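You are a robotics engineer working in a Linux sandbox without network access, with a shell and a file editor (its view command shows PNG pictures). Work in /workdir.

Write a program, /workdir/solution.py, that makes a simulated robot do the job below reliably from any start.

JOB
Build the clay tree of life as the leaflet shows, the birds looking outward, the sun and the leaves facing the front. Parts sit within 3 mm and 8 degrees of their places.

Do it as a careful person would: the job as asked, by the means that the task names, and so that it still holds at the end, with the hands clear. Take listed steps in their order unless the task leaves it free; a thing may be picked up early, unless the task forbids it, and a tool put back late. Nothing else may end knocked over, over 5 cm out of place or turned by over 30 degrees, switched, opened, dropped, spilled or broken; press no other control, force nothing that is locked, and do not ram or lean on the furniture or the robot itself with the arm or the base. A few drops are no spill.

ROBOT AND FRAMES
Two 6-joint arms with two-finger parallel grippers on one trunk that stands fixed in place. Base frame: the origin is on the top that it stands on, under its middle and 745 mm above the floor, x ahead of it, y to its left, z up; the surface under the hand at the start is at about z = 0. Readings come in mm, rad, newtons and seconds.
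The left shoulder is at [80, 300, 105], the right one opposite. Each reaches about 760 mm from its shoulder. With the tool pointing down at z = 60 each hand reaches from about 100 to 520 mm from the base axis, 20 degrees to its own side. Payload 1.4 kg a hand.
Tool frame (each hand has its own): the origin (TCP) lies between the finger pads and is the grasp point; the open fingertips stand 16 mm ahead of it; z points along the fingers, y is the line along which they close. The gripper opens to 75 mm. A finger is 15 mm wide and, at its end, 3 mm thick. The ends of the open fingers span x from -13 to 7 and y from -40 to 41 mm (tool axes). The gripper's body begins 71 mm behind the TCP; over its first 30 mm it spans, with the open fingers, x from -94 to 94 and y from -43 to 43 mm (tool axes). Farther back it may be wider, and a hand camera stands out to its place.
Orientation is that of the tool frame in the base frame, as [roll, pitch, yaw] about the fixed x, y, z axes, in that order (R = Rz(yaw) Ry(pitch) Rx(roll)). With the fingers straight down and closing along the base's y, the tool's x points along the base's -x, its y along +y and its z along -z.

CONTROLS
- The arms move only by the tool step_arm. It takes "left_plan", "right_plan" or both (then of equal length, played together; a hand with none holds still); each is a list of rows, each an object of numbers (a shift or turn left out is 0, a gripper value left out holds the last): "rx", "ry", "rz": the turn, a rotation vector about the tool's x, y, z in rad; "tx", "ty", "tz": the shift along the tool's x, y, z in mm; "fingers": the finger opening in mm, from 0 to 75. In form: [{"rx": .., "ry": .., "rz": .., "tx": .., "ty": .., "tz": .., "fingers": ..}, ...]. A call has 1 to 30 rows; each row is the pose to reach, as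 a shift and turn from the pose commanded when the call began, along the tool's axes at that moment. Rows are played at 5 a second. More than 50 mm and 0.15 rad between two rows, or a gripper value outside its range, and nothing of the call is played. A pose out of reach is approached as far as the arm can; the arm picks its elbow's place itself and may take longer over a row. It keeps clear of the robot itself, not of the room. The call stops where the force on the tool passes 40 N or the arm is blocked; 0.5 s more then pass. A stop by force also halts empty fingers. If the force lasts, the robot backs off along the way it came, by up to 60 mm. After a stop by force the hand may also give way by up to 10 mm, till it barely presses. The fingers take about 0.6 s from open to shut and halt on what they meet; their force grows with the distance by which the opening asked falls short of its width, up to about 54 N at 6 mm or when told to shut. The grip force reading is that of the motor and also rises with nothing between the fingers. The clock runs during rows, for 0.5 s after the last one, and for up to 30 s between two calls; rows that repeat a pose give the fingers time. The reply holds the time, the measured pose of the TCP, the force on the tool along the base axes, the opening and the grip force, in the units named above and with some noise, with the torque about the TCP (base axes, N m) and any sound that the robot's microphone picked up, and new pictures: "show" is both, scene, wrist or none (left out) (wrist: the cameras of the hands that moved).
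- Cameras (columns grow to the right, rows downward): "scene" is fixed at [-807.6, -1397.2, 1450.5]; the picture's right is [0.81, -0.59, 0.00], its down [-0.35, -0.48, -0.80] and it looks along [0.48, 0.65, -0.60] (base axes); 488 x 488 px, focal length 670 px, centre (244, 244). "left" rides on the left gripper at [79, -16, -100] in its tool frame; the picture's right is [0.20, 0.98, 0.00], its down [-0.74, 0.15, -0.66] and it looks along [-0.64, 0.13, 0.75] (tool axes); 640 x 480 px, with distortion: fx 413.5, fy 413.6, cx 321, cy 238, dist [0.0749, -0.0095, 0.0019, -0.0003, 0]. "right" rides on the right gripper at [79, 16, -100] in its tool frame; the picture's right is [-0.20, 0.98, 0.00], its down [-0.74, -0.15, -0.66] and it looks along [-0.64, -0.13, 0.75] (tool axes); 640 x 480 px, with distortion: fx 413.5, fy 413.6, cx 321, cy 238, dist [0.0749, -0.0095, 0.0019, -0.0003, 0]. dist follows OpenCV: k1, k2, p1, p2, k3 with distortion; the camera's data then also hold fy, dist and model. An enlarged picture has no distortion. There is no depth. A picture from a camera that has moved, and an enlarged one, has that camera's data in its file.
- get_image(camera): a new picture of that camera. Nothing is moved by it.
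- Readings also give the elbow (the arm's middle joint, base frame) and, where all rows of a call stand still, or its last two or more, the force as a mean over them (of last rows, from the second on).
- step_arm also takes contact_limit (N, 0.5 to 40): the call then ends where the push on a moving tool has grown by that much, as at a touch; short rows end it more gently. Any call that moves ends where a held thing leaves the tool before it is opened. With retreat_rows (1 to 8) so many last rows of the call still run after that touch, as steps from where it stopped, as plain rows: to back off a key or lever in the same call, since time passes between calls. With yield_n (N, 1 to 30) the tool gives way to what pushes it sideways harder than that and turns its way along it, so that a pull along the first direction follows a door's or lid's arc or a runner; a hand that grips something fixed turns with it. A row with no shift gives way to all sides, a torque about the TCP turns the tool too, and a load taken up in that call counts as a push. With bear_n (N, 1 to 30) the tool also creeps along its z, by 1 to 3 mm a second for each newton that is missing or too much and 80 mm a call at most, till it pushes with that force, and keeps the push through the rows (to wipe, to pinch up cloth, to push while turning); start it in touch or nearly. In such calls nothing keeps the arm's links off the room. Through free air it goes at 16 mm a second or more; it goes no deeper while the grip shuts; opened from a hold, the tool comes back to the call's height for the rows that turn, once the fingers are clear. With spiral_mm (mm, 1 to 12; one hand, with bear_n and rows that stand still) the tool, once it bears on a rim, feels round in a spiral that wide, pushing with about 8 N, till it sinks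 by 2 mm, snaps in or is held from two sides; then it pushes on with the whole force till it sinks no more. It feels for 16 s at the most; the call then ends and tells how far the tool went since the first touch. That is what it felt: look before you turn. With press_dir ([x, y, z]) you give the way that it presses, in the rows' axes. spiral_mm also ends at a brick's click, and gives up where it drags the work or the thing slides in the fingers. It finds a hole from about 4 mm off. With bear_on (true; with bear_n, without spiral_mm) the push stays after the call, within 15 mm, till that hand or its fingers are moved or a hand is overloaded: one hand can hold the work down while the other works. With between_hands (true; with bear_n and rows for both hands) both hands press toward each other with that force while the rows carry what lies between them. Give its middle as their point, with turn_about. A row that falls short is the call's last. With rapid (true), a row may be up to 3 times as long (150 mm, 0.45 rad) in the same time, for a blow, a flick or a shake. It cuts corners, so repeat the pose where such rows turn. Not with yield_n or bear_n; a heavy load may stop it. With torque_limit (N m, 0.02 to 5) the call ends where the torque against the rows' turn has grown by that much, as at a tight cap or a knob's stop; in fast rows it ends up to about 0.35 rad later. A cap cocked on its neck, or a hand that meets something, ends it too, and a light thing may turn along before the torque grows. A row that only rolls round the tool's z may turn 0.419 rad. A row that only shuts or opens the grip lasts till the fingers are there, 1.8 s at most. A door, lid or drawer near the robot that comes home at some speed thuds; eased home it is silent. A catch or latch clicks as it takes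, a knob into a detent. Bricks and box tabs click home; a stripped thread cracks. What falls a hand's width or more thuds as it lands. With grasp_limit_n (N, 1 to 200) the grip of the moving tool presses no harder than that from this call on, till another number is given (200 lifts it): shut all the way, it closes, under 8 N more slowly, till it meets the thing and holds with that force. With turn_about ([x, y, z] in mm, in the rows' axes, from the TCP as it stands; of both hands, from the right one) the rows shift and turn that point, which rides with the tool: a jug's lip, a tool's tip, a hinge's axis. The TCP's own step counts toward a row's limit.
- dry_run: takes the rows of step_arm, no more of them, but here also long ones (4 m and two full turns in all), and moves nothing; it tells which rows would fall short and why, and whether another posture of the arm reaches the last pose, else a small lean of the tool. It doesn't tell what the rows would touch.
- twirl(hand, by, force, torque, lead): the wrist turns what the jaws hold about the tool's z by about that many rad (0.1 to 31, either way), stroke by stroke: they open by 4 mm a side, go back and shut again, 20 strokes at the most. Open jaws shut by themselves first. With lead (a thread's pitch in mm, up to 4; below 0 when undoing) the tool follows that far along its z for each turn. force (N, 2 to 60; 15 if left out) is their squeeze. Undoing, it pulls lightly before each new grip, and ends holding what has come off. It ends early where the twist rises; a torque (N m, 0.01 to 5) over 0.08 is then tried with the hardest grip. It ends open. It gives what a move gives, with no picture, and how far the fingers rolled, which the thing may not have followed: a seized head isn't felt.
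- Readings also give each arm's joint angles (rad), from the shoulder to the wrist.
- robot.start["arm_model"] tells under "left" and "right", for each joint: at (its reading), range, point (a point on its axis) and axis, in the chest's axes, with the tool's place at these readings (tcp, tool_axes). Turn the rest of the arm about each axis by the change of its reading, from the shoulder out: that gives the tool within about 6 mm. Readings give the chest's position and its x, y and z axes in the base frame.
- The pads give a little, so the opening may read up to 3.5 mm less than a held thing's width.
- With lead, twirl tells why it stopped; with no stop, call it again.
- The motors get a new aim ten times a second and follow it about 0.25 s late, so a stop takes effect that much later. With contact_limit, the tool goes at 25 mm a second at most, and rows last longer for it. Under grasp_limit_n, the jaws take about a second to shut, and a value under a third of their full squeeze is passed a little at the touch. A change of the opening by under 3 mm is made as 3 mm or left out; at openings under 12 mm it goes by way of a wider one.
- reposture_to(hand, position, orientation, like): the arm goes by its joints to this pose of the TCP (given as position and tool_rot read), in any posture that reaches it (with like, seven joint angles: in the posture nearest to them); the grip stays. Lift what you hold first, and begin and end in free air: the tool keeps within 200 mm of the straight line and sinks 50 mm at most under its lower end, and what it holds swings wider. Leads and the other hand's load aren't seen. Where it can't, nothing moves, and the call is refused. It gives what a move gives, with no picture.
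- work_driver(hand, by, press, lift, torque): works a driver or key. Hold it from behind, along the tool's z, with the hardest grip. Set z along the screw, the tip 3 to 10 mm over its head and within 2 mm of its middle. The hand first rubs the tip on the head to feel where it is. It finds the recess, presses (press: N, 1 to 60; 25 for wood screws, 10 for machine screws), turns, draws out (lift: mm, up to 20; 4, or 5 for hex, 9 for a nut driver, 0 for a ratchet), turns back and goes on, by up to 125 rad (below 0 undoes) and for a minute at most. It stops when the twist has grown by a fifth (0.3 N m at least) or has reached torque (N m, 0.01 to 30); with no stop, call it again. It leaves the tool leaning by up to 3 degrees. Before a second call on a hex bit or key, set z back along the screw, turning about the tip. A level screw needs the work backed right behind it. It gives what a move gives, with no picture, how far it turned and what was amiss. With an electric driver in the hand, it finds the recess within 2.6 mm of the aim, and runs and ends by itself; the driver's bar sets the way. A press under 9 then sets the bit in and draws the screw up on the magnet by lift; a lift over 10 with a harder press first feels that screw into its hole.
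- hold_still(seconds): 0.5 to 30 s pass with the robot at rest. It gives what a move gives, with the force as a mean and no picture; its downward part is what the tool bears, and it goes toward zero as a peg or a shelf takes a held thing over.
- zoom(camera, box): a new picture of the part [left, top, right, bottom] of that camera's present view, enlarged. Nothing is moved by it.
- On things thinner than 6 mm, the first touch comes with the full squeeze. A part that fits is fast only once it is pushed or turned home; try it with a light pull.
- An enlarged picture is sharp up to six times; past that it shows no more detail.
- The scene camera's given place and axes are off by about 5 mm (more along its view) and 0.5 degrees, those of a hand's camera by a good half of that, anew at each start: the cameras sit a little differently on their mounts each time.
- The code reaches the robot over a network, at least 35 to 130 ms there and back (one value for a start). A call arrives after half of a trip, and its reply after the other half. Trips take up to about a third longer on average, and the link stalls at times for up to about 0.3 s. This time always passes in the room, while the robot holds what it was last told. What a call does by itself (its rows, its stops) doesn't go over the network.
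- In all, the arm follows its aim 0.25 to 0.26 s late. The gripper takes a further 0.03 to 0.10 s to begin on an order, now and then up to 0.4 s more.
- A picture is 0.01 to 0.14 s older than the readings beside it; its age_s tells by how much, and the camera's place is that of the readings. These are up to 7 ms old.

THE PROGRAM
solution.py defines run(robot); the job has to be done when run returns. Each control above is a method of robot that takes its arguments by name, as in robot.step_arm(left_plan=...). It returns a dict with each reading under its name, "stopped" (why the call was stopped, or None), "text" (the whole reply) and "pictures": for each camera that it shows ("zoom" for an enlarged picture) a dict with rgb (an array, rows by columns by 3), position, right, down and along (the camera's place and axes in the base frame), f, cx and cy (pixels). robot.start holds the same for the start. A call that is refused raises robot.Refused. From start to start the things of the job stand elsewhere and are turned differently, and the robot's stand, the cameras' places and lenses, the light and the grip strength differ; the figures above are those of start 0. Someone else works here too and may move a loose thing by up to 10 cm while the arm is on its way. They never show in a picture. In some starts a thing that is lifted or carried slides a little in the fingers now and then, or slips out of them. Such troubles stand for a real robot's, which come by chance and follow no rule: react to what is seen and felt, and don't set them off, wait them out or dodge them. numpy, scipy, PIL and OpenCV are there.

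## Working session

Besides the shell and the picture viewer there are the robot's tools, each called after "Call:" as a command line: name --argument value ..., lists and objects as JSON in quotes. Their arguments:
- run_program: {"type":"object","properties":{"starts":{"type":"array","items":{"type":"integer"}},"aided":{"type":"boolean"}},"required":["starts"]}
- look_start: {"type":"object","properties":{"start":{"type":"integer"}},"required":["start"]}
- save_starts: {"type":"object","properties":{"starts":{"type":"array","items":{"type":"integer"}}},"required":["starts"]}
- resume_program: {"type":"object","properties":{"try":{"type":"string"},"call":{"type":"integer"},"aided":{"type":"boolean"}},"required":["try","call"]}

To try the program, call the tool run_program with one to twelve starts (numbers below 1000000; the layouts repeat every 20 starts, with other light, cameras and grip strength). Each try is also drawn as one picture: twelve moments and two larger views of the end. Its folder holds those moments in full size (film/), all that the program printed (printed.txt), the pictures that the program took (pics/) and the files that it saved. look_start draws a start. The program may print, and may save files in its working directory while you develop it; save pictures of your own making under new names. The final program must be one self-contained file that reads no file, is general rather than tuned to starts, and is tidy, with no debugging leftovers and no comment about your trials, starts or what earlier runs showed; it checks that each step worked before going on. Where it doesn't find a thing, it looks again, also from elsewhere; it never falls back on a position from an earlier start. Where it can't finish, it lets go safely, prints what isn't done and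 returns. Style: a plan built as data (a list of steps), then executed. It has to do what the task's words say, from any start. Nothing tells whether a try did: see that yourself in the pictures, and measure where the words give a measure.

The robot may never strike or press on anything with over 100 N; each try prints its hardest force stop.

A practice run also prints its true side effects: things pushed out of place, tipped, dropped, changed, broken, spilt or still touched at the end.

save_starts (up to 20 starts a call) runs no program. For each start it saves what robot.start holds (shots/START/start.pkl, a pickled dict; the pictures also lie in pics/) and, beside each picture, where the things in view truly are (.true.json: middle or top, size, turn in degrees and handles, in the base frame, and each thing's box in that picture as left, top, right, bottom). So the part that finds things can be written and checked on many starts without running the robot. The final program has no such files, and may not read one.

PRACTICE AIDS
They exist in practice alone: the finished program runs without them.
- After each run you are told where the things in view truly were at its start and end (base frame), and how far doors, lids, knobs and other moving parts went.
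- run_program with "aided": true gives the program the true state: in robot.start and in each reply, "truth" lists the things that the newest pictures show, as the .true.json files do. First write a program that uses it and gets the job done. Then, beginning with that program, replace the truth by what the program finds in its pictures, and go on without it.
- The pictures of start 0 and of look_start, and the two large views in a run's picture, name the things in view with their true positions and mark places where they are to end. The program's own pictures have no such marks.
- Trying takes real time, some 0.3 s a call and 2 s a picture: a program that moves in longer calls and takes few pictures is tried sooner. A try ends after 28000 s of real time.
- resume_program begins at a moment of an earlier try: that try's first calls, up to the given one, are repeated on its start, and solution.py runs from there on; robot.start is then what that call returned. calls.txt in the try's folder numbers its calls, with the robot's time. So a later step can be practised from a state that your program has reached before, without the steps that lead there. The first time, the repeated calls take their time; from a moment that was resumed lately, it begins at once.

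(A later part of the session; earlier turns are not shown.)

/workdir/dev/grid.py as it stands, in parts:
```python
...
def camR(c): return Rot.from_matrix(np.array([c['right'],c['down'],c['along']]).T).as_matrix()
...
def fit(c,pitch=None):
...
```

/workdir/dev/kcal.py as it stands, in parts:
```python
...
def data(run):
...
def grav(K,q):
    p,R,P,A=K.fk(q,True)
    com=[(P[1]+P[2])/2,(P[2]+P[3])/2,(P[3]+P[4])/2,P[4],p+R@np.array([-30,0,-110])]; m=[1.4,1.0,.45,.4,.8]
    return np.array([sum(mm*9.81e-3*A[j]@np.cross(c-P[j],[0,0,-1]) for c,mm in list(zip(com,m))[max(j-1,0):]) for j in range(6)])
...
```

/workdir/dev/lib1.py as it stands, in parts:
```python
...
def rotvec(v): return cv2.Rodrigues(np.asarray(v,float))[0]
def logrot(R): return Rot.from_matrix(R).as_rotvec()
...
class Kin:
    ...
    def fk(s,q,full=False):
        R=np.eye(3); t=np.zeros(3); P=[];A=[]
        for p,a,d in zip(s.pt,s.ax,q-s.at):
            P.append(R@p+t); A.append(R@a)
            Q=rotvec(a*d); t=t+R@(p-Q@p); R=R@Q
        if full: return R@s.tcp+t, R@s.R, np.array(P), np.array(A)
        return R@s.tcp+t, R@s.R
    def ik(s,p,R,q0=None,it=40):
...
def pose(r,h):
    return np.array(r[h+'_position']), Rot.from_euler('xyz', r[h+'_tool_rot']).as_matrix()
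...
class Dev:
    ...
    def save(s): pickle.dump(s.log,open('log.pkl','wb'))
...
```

View /tmp/m1.png

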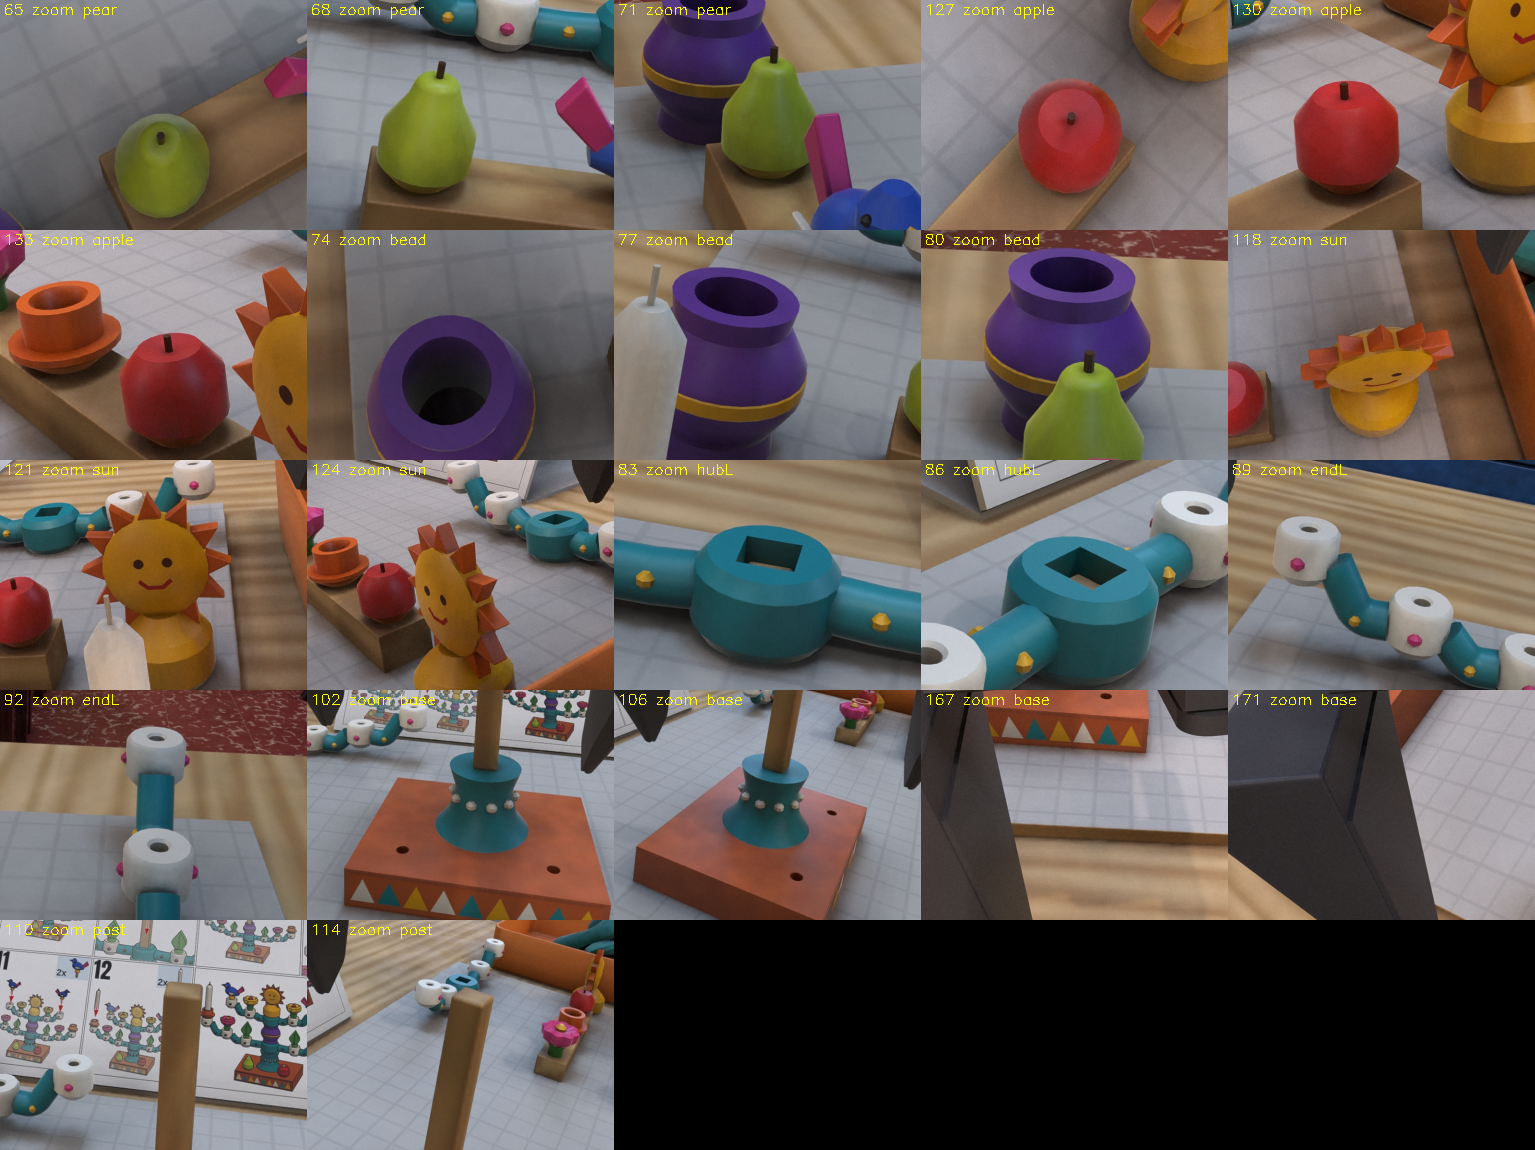

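View /tmp/m.png

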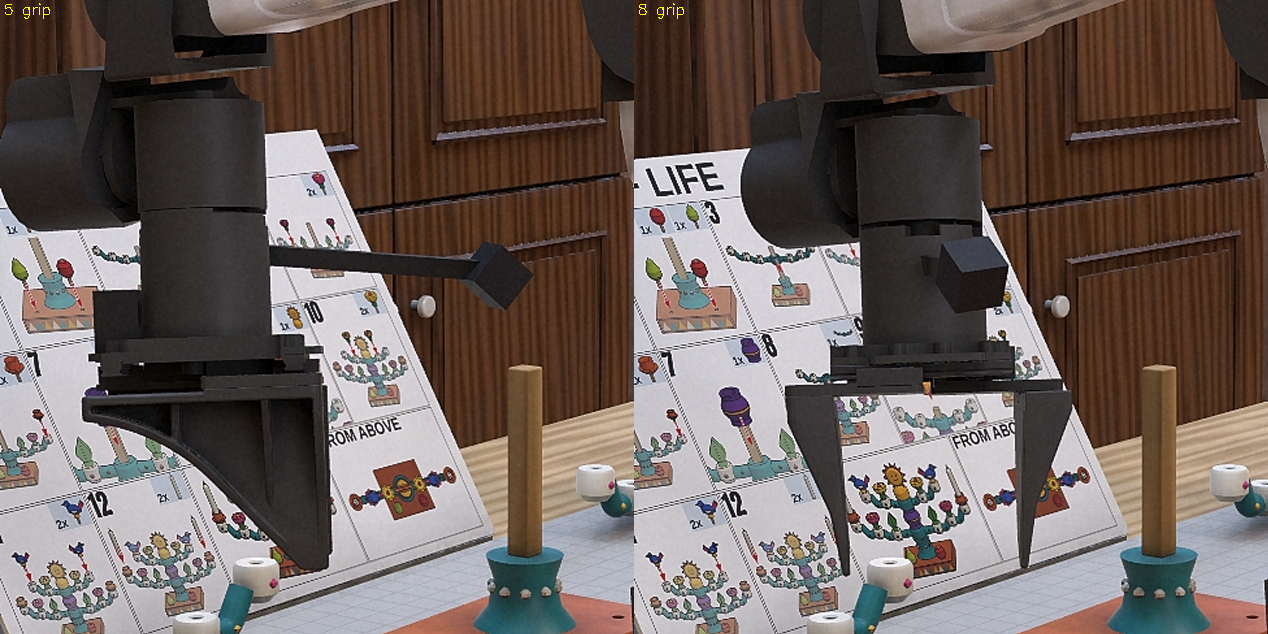

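```bash
cd /workdir/dev
cat > poses.py <<'EOF'
# camera poses (grid world) for the close-up pictures of a run -> /tmp/views_RUN.pkl
from grid import *
import sys
np.set_printoptions(precision=2,suppress=True,linewidth=190)
run=sys.argv[1]; last=int(sys.argv[2]) if len(sys.argv)>2 else 10**6
L=pickle.load(open(f'../runs/{run}/log.pkl','rb'))[:last]; K={h:Kin(L[0]['arm_model'][h]) for h in('left','right')}
from kcal import grav
V=[]
for h in K:
    k=K[h]; d=[]
    for i,e in enumerate(L):
        if not(e['tag'].startswith('wide') and h in e['pictures']): continue
        c=e['pictures'][h]
        try: o=fit(c,20)
        except Exception: o=None
        p,R=pose(e,h); q=k.ik(p,R,np.array(e[h+'_joint angles'])[J])[0]
        ok=o is not None and o[2]>500 and o[3]>.45
        d.append(dict(i=i,q=q,ok=ok,o=o,g=grav(k,q),s=np.clip((e['cmd'][h]-q)/.005,-1,1),mp=R.T@(c['position']-p),mR=R.T@camR(c)))
    if not d: continue
    mp=np.mean([e['mp'] for e in d],0); mR=Rot.from_matrix([e['mR'] for e in d]).mean().as_matrix()
    def cam(x,e):
        p,R=k.fk(e['q']+(x[:6]+(x[12:18]+[0,1.2,1,10,10,0])*e['g']-np.array([3.2,1.3,.5,1.2,1.5,1.1])*e['s'])*1e-3)
        return p+R@(mp+x[6:9])-np.r_[x[18:20],0],R@rotvec(x[9:12]*1e-3)@mR
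    def res(x,wxy):
        o=[]
        for e in d:
            if not e['ok']: continue
            c,C=cam(x,e); dp=e['o'][0]-c; dp[:2]=((dp[:2]+10)%20-10)*wxy
            o+=[dp/.7,logrot(e['o'][1]@C.T)/.003]
        return np.r_[np.concatenate(o),x/np.r_[[30]*6,[3]*3,[6]*3,[1,.5,1,3,3,1],10,10]]
    x=least_squares(res,np.zeros(20),args=(0,),loss='soft_l1').x
    z=np.mean([np.exp(2j*np.pi*(cam(x,e)[0]-e['o'][0])[:2]/20) for e in d if e['ok']],0); x[18:20]=np.angle(z)/2/np.pi*20
    x=least_squares(res,x,args=(1,),loss='soft_l1').x; print(h,x)
    for e in d:
        c,C=cam(x,e); good=False
        if e['ok']:
            dp=e['o'][0]-c; dp[:2]=(dp[:2]+10)%20-10; dr=logrot(e['o'][1]@C.T)
            good=np.abs(dp).max()<3 and np.abs(dr).max()<.015
            if good: c=c+dp; C=e['o'][1]
        j=e['i']+1
        while j<len(L) and L[j]['tag'].startswith('zoom'):
            z=L[j]['pictures']['zoom']; V.append(dict(i=j,name=L[j]['tag'][5:],h=h,rgb=z['rgb'],f=z['f'],fy=z.get('fy',z['f']),cx=z['cx'],cy=z['cy'],p=c,R=C,good=good)); j+=1
    print('ungood',[v['i'] for v in V if v['h']==h and not v['good']])
pickle.dump(V,open(f'/tmp/views_{run}.pkl','wb'))
EOF
python3 poses.py 007_start17 160
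cat > rect.py <<'EOF'
import numpy as np,cv2,pickle,sys
from PIL import Image
def project(v,P):
    x=(np.asarray(P,float)-v['p'])@v['R']; return np.stack([v['cx']+v['f']*x[...,0]/x[...,2],v['cy']+v['fy']*x[...,1]/x[...,2]],-1)
def rect(v,O,a,b,ra,rb,s=10,step=5):
    A,B=np.meshgrid(np.arange(ra[0],ra[1],1/s),np.arange(rb[1],rb[0],-1/s))
    uv=(project(v,np.array(O)+A[...,None]*a+B[...,None]*b)-.5).astype(np.float32)
    im=cv2.remap(v['rgb'],uv[...,0],uv[...,1],cv2.INTER_CUBIC); im=(255*(im/255.)**.8).astype(np.uint8); ov=im.copy()
    for t in range(-400,600,step):
        if ra[0]<=t<ra[1]: x=int((t-ra[0])*s); cv2.line(ov,(x,0),(x,im.shape[0]),(255,255,255) if t%(2*step)==0 else (0,0,0),1)
        if rb[0]<=t<rb[1]: y=int((rb[1]-t)*s); cv2.line(ov,(0,y),(im.shape[1],y),(255,255,255) if t%(2*step)==0 else (0,0,0),1)
    im=cv2.addWeighted(im,.7,ov,.3,0)
    for t in range(-400,600,2*step):
        cv2.putText(im,str(t),(int((t-ra[0])*s)-6,im.shape[0]-3),0,.38,(0,255,255),1); cv2.putText(im,str(t),(0,int((rb[1]-t)*s)+3),0,.38,(0,255,255),1)
    cv2.putText(im,str(v['i']),(25,12),0,.45,(255,255,0),1)
    return im
def side(v,xy,w,z,s=10,a=None):
    if a is None:
        d=np.r_[xy,0]-v['p']; d[2]=0; d/=np.linalg.norm(d); a=np.array([d[1],-d[0],0])
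    return rect(v,np.r_[xy,0],np.array(a,float),np.array([0,0,1.]),(-w,w) if np.isscalar(w) else w,z,s)
def top(v,xyz,w,s=10): return rect(v,xyz,np.array([0,-1.,0]),np.array([1.,0,0]),(-w,w),(-w,w),s)
def mont(ims,W=1500):
    x=y=h=0; M=np.zeros((4000,W,3),np.uint8)
    for i in ims:
        if x+i.shape[1]>W: x=0;y+=h;h=0
        M[y:y+i.shape[0],x:x+i.shape[1]]=i; x+=i.shape[1]+2; h=max(h,i.shape[0]+2)
    Image.fromarray(M[:y+h]).save('/tmp/m.png')
def load(run): return {v['i']:v for v in pickle.load(open(f'/tmp/views_{run}.pkl','rb'))}
EOF
python3 - <<'EOF'
from rect import *
V=load('007_start17')
mont([top(V[11],[245,288,47],24,7),top(V[20],[245,346,50],24,7),top(V[65],[330,404,52],24,7),top(V[127],[330,-284,48],24,7),side(V[14],[245,288],24,(15,60),7),side(V[17],[245,288],24,(15,60),7),side(V[130],[330,-284],24,(15,60),7),side(V[133],[330,-284],24,(15,60),7)])
EOF
```

```text
left [ 3.26 -6.32 13.14 46.81 -1.89 -8.55 -4.16  0.56  0.35 -2.59 -8.72  0.22 -0.   -0.44 -0.38  0.5  -1.36  0.    4.05 -0.8 ]
ungood [14, 32, 35, 41, 44, 68, 77, 89, 98, 102, 110]
right [ -4.53 -13.    27.41  21.43  -4.57 -54.78  -2.83  -1.54  -0.79  -4.4   -8.12  -0.52  -0.    -0.17   0.18   0.75  -0.36   0.     6.63  -4.46]
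ungood [121, 124, 130, 133, 142, 148, 151, 154, 157]
```

View /tmp/m.png

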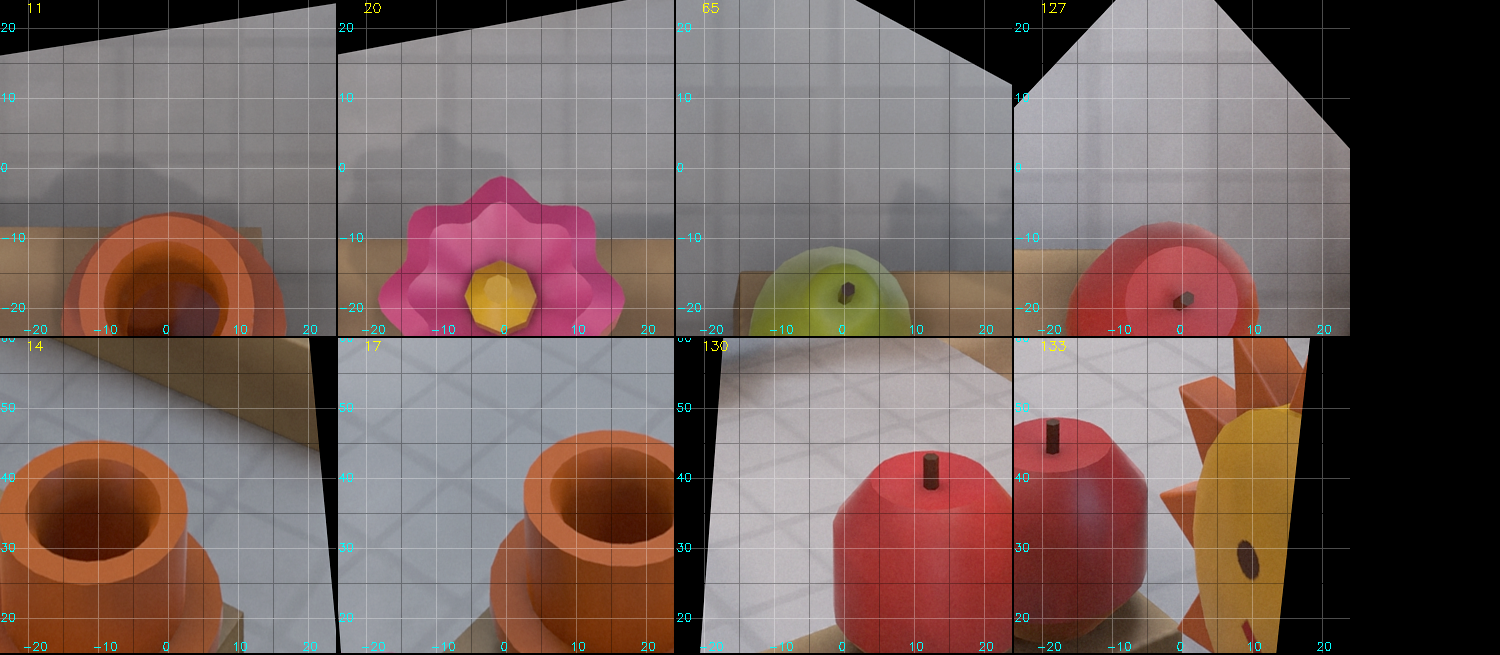

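```bash
cd /workdir/dev && python3 - <<'EOF'
from rect import *
from grid import camR,logrot
np.set_printoptions(precision=1,suppress=True,linewidth=190)
V=load('007_start17'); L=pickle.load(open('../runs/007_start17/log.pkl','rb'))
for i,v in V.items():
    if v['good'] and i%2:
        c=L[i]['pictures']['zoom']; print(i,v['h'],c['position'],v['p']+[19,0,0]-c['position'],np.degrees(logrot(v['R']@camR(c).T)))
EOF
```

```text
11 left [180.5 267.  248.7] [11.2  1.4  3.2] [ 0.6  2.9 -0.8]
17 left [141.1 439.8 171.8] [ 7.8 -8.8 -1.2] [-1.9  2.4 -0.7]
23 left [ 75.2 415.5 182.8] [10.4 -8.9 -1.2] [-2.8  2.1 -0.7]
29 left [172.  378.6 251.8] [11.6 -0.9  3.7] [-1.5  2.7 -0.8]
47 left [264.9 266.5 230.3] [11.1  1.1  4.6] [ 0.4  3.  -0.7]
53 left [206.1 485.4 162.7] [  9.4 -10.7  -0.1] [-2.2  2.1 -0.7]
59 left [117.7 439.2 168.2] [  9.3 -10.3  -1.5] [-2.9  1.8 -0.5]
65 left [257.4 433.8 254.4] [11.1 -2.7  2. ] [-1.1  2.9 -0.5]
71 left [253.5 185.7 158.5] [ 1.1  7.3 -1.4] [ 1.2  3.7 -0.3]
83 left [204.3 283.8 160.9] [ 5.5  1.6 -0.3] [ 0.3  3.6 -0.7]
95 left [205.4 344.3 166.6] [ 6.9 -2.9  1.9] [-0.8  3.9 -0.5]
127 right [ 287.2 -221.1  254.6] [ 2.5 -4.7 -0.6] [0.9 1.7 2.7]
139 right [  41.3 -139.4  188.5] [  8.5 -14.   -5.1] [-3.9  1.2  2.4]
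145 right [ 178.2 -262.9  232. ] [ 6.4 -5.3  0.5] [1.  2.2 2.7]
```

```bash
cd /workdir/dev && cat > kcal2.py <<'EOF'
from kcal import *
def fk2(k,q,dpt,dax):
    R=np.eye(3); t=np.zeros(3)
    for p,a,d in zip(k.pt+dpt,k.ax+np.cross(dax,k.ax),q-k.at):
        Q=rotvec(a/np.linalg.norm(a)*d); t=t+R@(p-Q@p); R=R@Q
    return R@k.tcp+t,R@k.R
SIG=dict(off=[30]*6,cp=[3]*3,cr=[6]*3,grav=[10]*6,back=[5]*6,base=[15]*3,tilt=[20]*3,pt=[3]*18,ax=[10]*18,sin=[10]*12,sin2=[5]*12,toolr=[30]*3)
for run in ('006_start0','006_start1'):
    K,D=data(run)
    for h in D:
        d=D[h]; k=K[h]
        mp=np.mean([e['Rt'].T@(e['cp']-e['p']) for e in d],0); mR=Rot.from_matrix([e['Rt'].T@e['cR'] for e in d]).mean().as_matrix()
        G=np.array([grav(k,e['q']) for e in d]); S=np.array([np.clip((e['cmd']-e['q'])/.005,-1,1) for e in d])
        b=['off','cp','cr','grav','back','base']
        for use in (b,b+['tilt'],b+['toolr'],b+['pt'],b+['ax'],b+['sin'],b+['sin2']):
            def unpack(x):
                o={n:np.zeros(len(s)) for n,s in SIG.items()}; i=0
                for n in use: o[n]=x[i:i+len(SIG[n])]*SIG[n]; i+=len(SIG[n])
                return o
            def res(x,w=1):
                X=unpack(x); o=[]
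                for e,g,s in zip(d,G,S):
                    q=e['q']; q=q+(X['off']+X['grav']*g+X['back']*s+X['sin'][:6]*np.sin(q)+X['sin'][6:]*np.cos(q)+X['sin2'][:6]*np.sin(2*q)+X['sin2'][6:]*np.cos(2*q))*1e-3
                    p,R=fk2(k,q,X['pt'].reshape(6,3),X['ax'].reshape(6,3)*1e-3); T=rotvec(X['tilt']*1e-3); R=R@rotvec(X['toolr']*1e-3)
                    c=T@(p+R@(mp+X['cp']))+X['base']; C=T@R@rotvec(X['cr']*1e-3)@mR
                    dp=e['pos']-c; dp[:2]=((dp[:2]+10)%20-10)*w
                    o+=[dp/.3,logrot(e['R']@C.T)/.001]
                return np.r_[np.concatenate(o),x]
            if use is b:
                x0=least_squares(res,np.zeros(27),args=(0,)).x
                r=res(x0)[:-27].reshape(-1,6)[:,:2]*.3; x0[24:26]=np.angle(np.exp(2j*np.pi*r/20).mean(0))/2/np.pi*20/15
            n=sum(len(SIG[u]) for u in use); s=least_squares(res,np.r_[x0,np.zeros(n-27)],loss='soft_l1',max_nfev=25); r=s.fun[:-n].reshape(-1,6)
            print(run,h,use[-1],'rms',np.sqrt((r**2).mean(0))*[.3,.3,.3,1,1,1],unpack(s.x)[use[-1]] if len(SIG[use[-1]])<4 else '')
EOF
python3 kcal2.py
```

```text
006_start0 left base rms [0.68 0.55 0.53 2.23 3.26 1.01] [-11.01  -0.24  -3.84]
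006_start0 left tilt rms [0.68 0.52 0.55 1.85 3.14 1.  ] [-4.23 -6.27  0.43]
006_start0 left toolr rms [0.68 0.55 0.53 2.22 3.26 1.01] [-0.55 -2.65  3.18]
006_start0 left pt rms [0.65 0.53 0.46 2.22 3.27 0.99] 
006_start0 left ax rms [0.69 0.53 0.54 1.54 2.94 0.91] 
006_start0 left sin rms [0.69 0.55 0.51 2.19 3.08 0.88] 
006_start0 left sin2 rms [0.68 0.55 0.52 2.2  3.08 0.85] 
006_start0 right base rms [0.51 0.46 0.74 4.24 2.44 1.16] [ 5.67  0.19 -2.29]
006_start0 right tilt rms [0.43 0.38 0.49 1.75 2.01 0.88] [  2.79 -19.94   4.8 ]
006_start0 right toolr rms [0.51 0.46 0.74 4.24 2.44 1.16] [1.46 1.8  9.47]
006_start0 right pt rms [0.45 0.4  0.7  4.24 2.35 1.16] 
006_start0 right ax rms [0.42 0.38 0.49 1.79 2.03 0.81] 
006_start0 right sin rms [0.51 0.43 0.75 3.92 2.19 1.21] 
006_start0 right sin2 rms [0.51 0.43 0.76 3.78 2.19 1.21] 
006_start1 left base rms [0.62 0.5  0.49 4.13 2.82 1.24] [-9.72  4.55 -5.25]
006_start1 left tilt rms [0.64 0.4  0.35 1.62 2.55 1.21] [  0.76 -20.89   2.63]
006_start1 left toolr rms [0.62 0.5  0.49 4.13 2.82 1.24] [ -2.44  -3.87 -17.05]
006_start1 left pt rms [0.62 0.43 0.32 4.23 2.59 1.2 ] 
006_start1 left ax rms [0.66 0.39 0.29 1.4  2.29 1.18] 
006_start1 left sin rms [0.64 0.48 0.43 4.19 2.42 0.96] 
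006_start1 left sin2 rms [0.63 0.47 0.43 4.17 2.42 0.9 ] 
006_start1 right base rms [0.52 0.55 0.71 2.92 2.42 1.31] [-5.9  -2.41 -3.59]
006_start1 right tilt rms [0.36 0.48 0.44 1.41 1.87 1.14] [ -1.42 -16.4   -1.92]
006_start1 right toolr rms [0.52 0.55 0.71 2.92 2.42 1.31] [-2.32  5.61 13.31]
006_start1 right pt rms [0.41 0.49 0.58 3.06 2.2  1.31] 
006_start1 right ax rms [0.36 0.47 0.42 1.28 1.9  0.92] 
006_start1 right sin rms [0.48 0.54 0.72 2.92 2.17 1.26] 
006_start1 right sin2 rms [0.48 0.54 0.71 2.56 2.   1.2 ] 
```

```bash
cd /workdir/dev
python3 - <<'EOF'
s=open('poses.py').read()
s=s.replace("return p+R@(mp+x[6:9])-np.r_[x[18:20],0],R@rotvec(x[9:12]*1e-3)@mR","T=rotvec(x[21:24]*1e-3); O=np.array([300,300 if h=='left' else -300,100]); return O+T@(p+R@(mp+x[6:9])-O)-x[18:21],T@R@rotvec(x[9:12]*1e-3)@mR")
s=s.replace(",10,10]]",",15,15,15,20,20,20]]").replace("np.zeros(20)","np.zeros(24)").replace("x[18:20]=np.angle","x[18:20]+=np.angle")
s=s.replace("p=c,R=C","p=c+OFF[h],R=C").replace("V=[]","V=[]; OFF=eval(sys.argv[3])")
open('poses.py','w').write(s)
EOF
python3 poses.py 007_start17 160 "dict(left=[19,0,0],right=[19,0,0])"; python3 - <<'EOF'
from rect import *
V=load('007_start17')
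mont([top(V[11],[245,288,47],20,8),top(V[20],[245,346,50],20,8),top(V[47],[330,289,40],20,8),top(V[56],[330,347,45],30,8),side(V[17],[245,288],20,(20,56),9),side(V[23],[245,346],20,(20,60),9),side(V[133],[330,-284],18,(20,56),9),side(V[68],[330,404],18,(20,60),9),side(V[50],[330,289],16,(20,68),9,[0,-1,0]),side(V[59],[330,347],30,(20,68),9,[0,-1,0]),side(V[80],[330,462],24,(5,55),9),side(V[44],[245,462],14,(20,90),6)])
EOF
```

```text
left [  1.59   5.15   4.53  57.9   -0.44  -8.97  -4.79   0.82  -0.31  -1.46  -1.16   0.13   0.    -0.19  -0.23   0.06   1.47  -0.     2.69  -0.2   -1.08   0.96 -21.72  -0.79]
ungood [32, 35, 41, 44, 68, 77, 98]
right [ -0.45  -5.12  17.67  26.04  -7.83 -52.33  -3.39  -1.61   1.32  -4.68  -1.98  -0.51  -0.     0.03   0.11   0.37  -0.01   0.     7.21  -2.81  -2.58  -3.17 -10.42  -1.38]
ungood [121, 124, 130, 133, 142, 148, 151, 154, 157]
```

View /tmp/m.png

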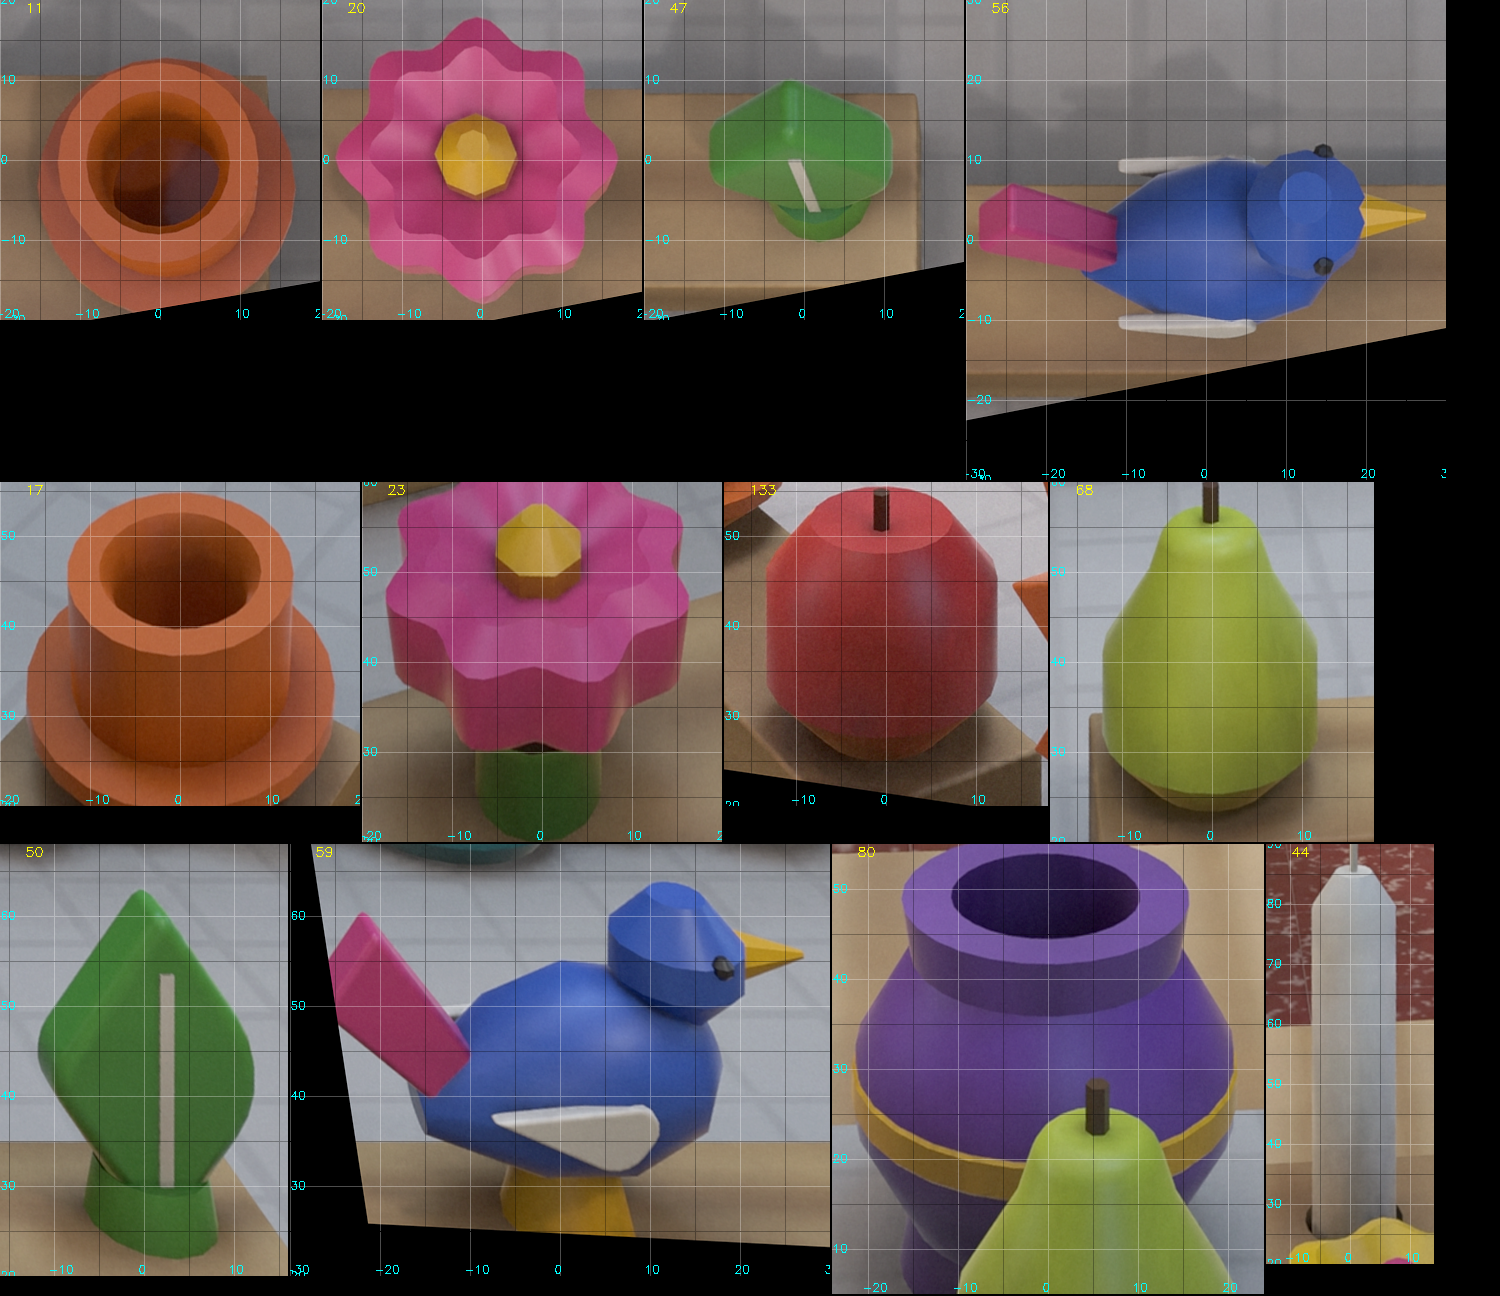

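```bash
cd /workdir/dev && python3 - <<'EOF'
from rect import *
V=load('007_start17')
A=[0,-1,0]
mont([side(V[83],[460,315],(-42,42),(2,42),8,A),side(V[95],[460,315],(-112,-15),(2,55),8,A),side(V[89],[460,315],(-166,-70),(10,70),7,A),side(V[154],[460,-260],(-45,45),(2,42),7,A),side(V[157],[460,-260],(-112,-20),(2,65),7,A),side(V[121],[330,-342],34,(5,95),5,A),side(V[102],[330,95],30,(25,90),6,A),side(V[110],[330,95],14,(140,180),8,A),top(V[106],[330,95,31],72,4),side(V[77],[330,462],24,(2,55),6),top(V[118],[330,-342,56],34,5)])
EOF
```

```text
(no output)
```

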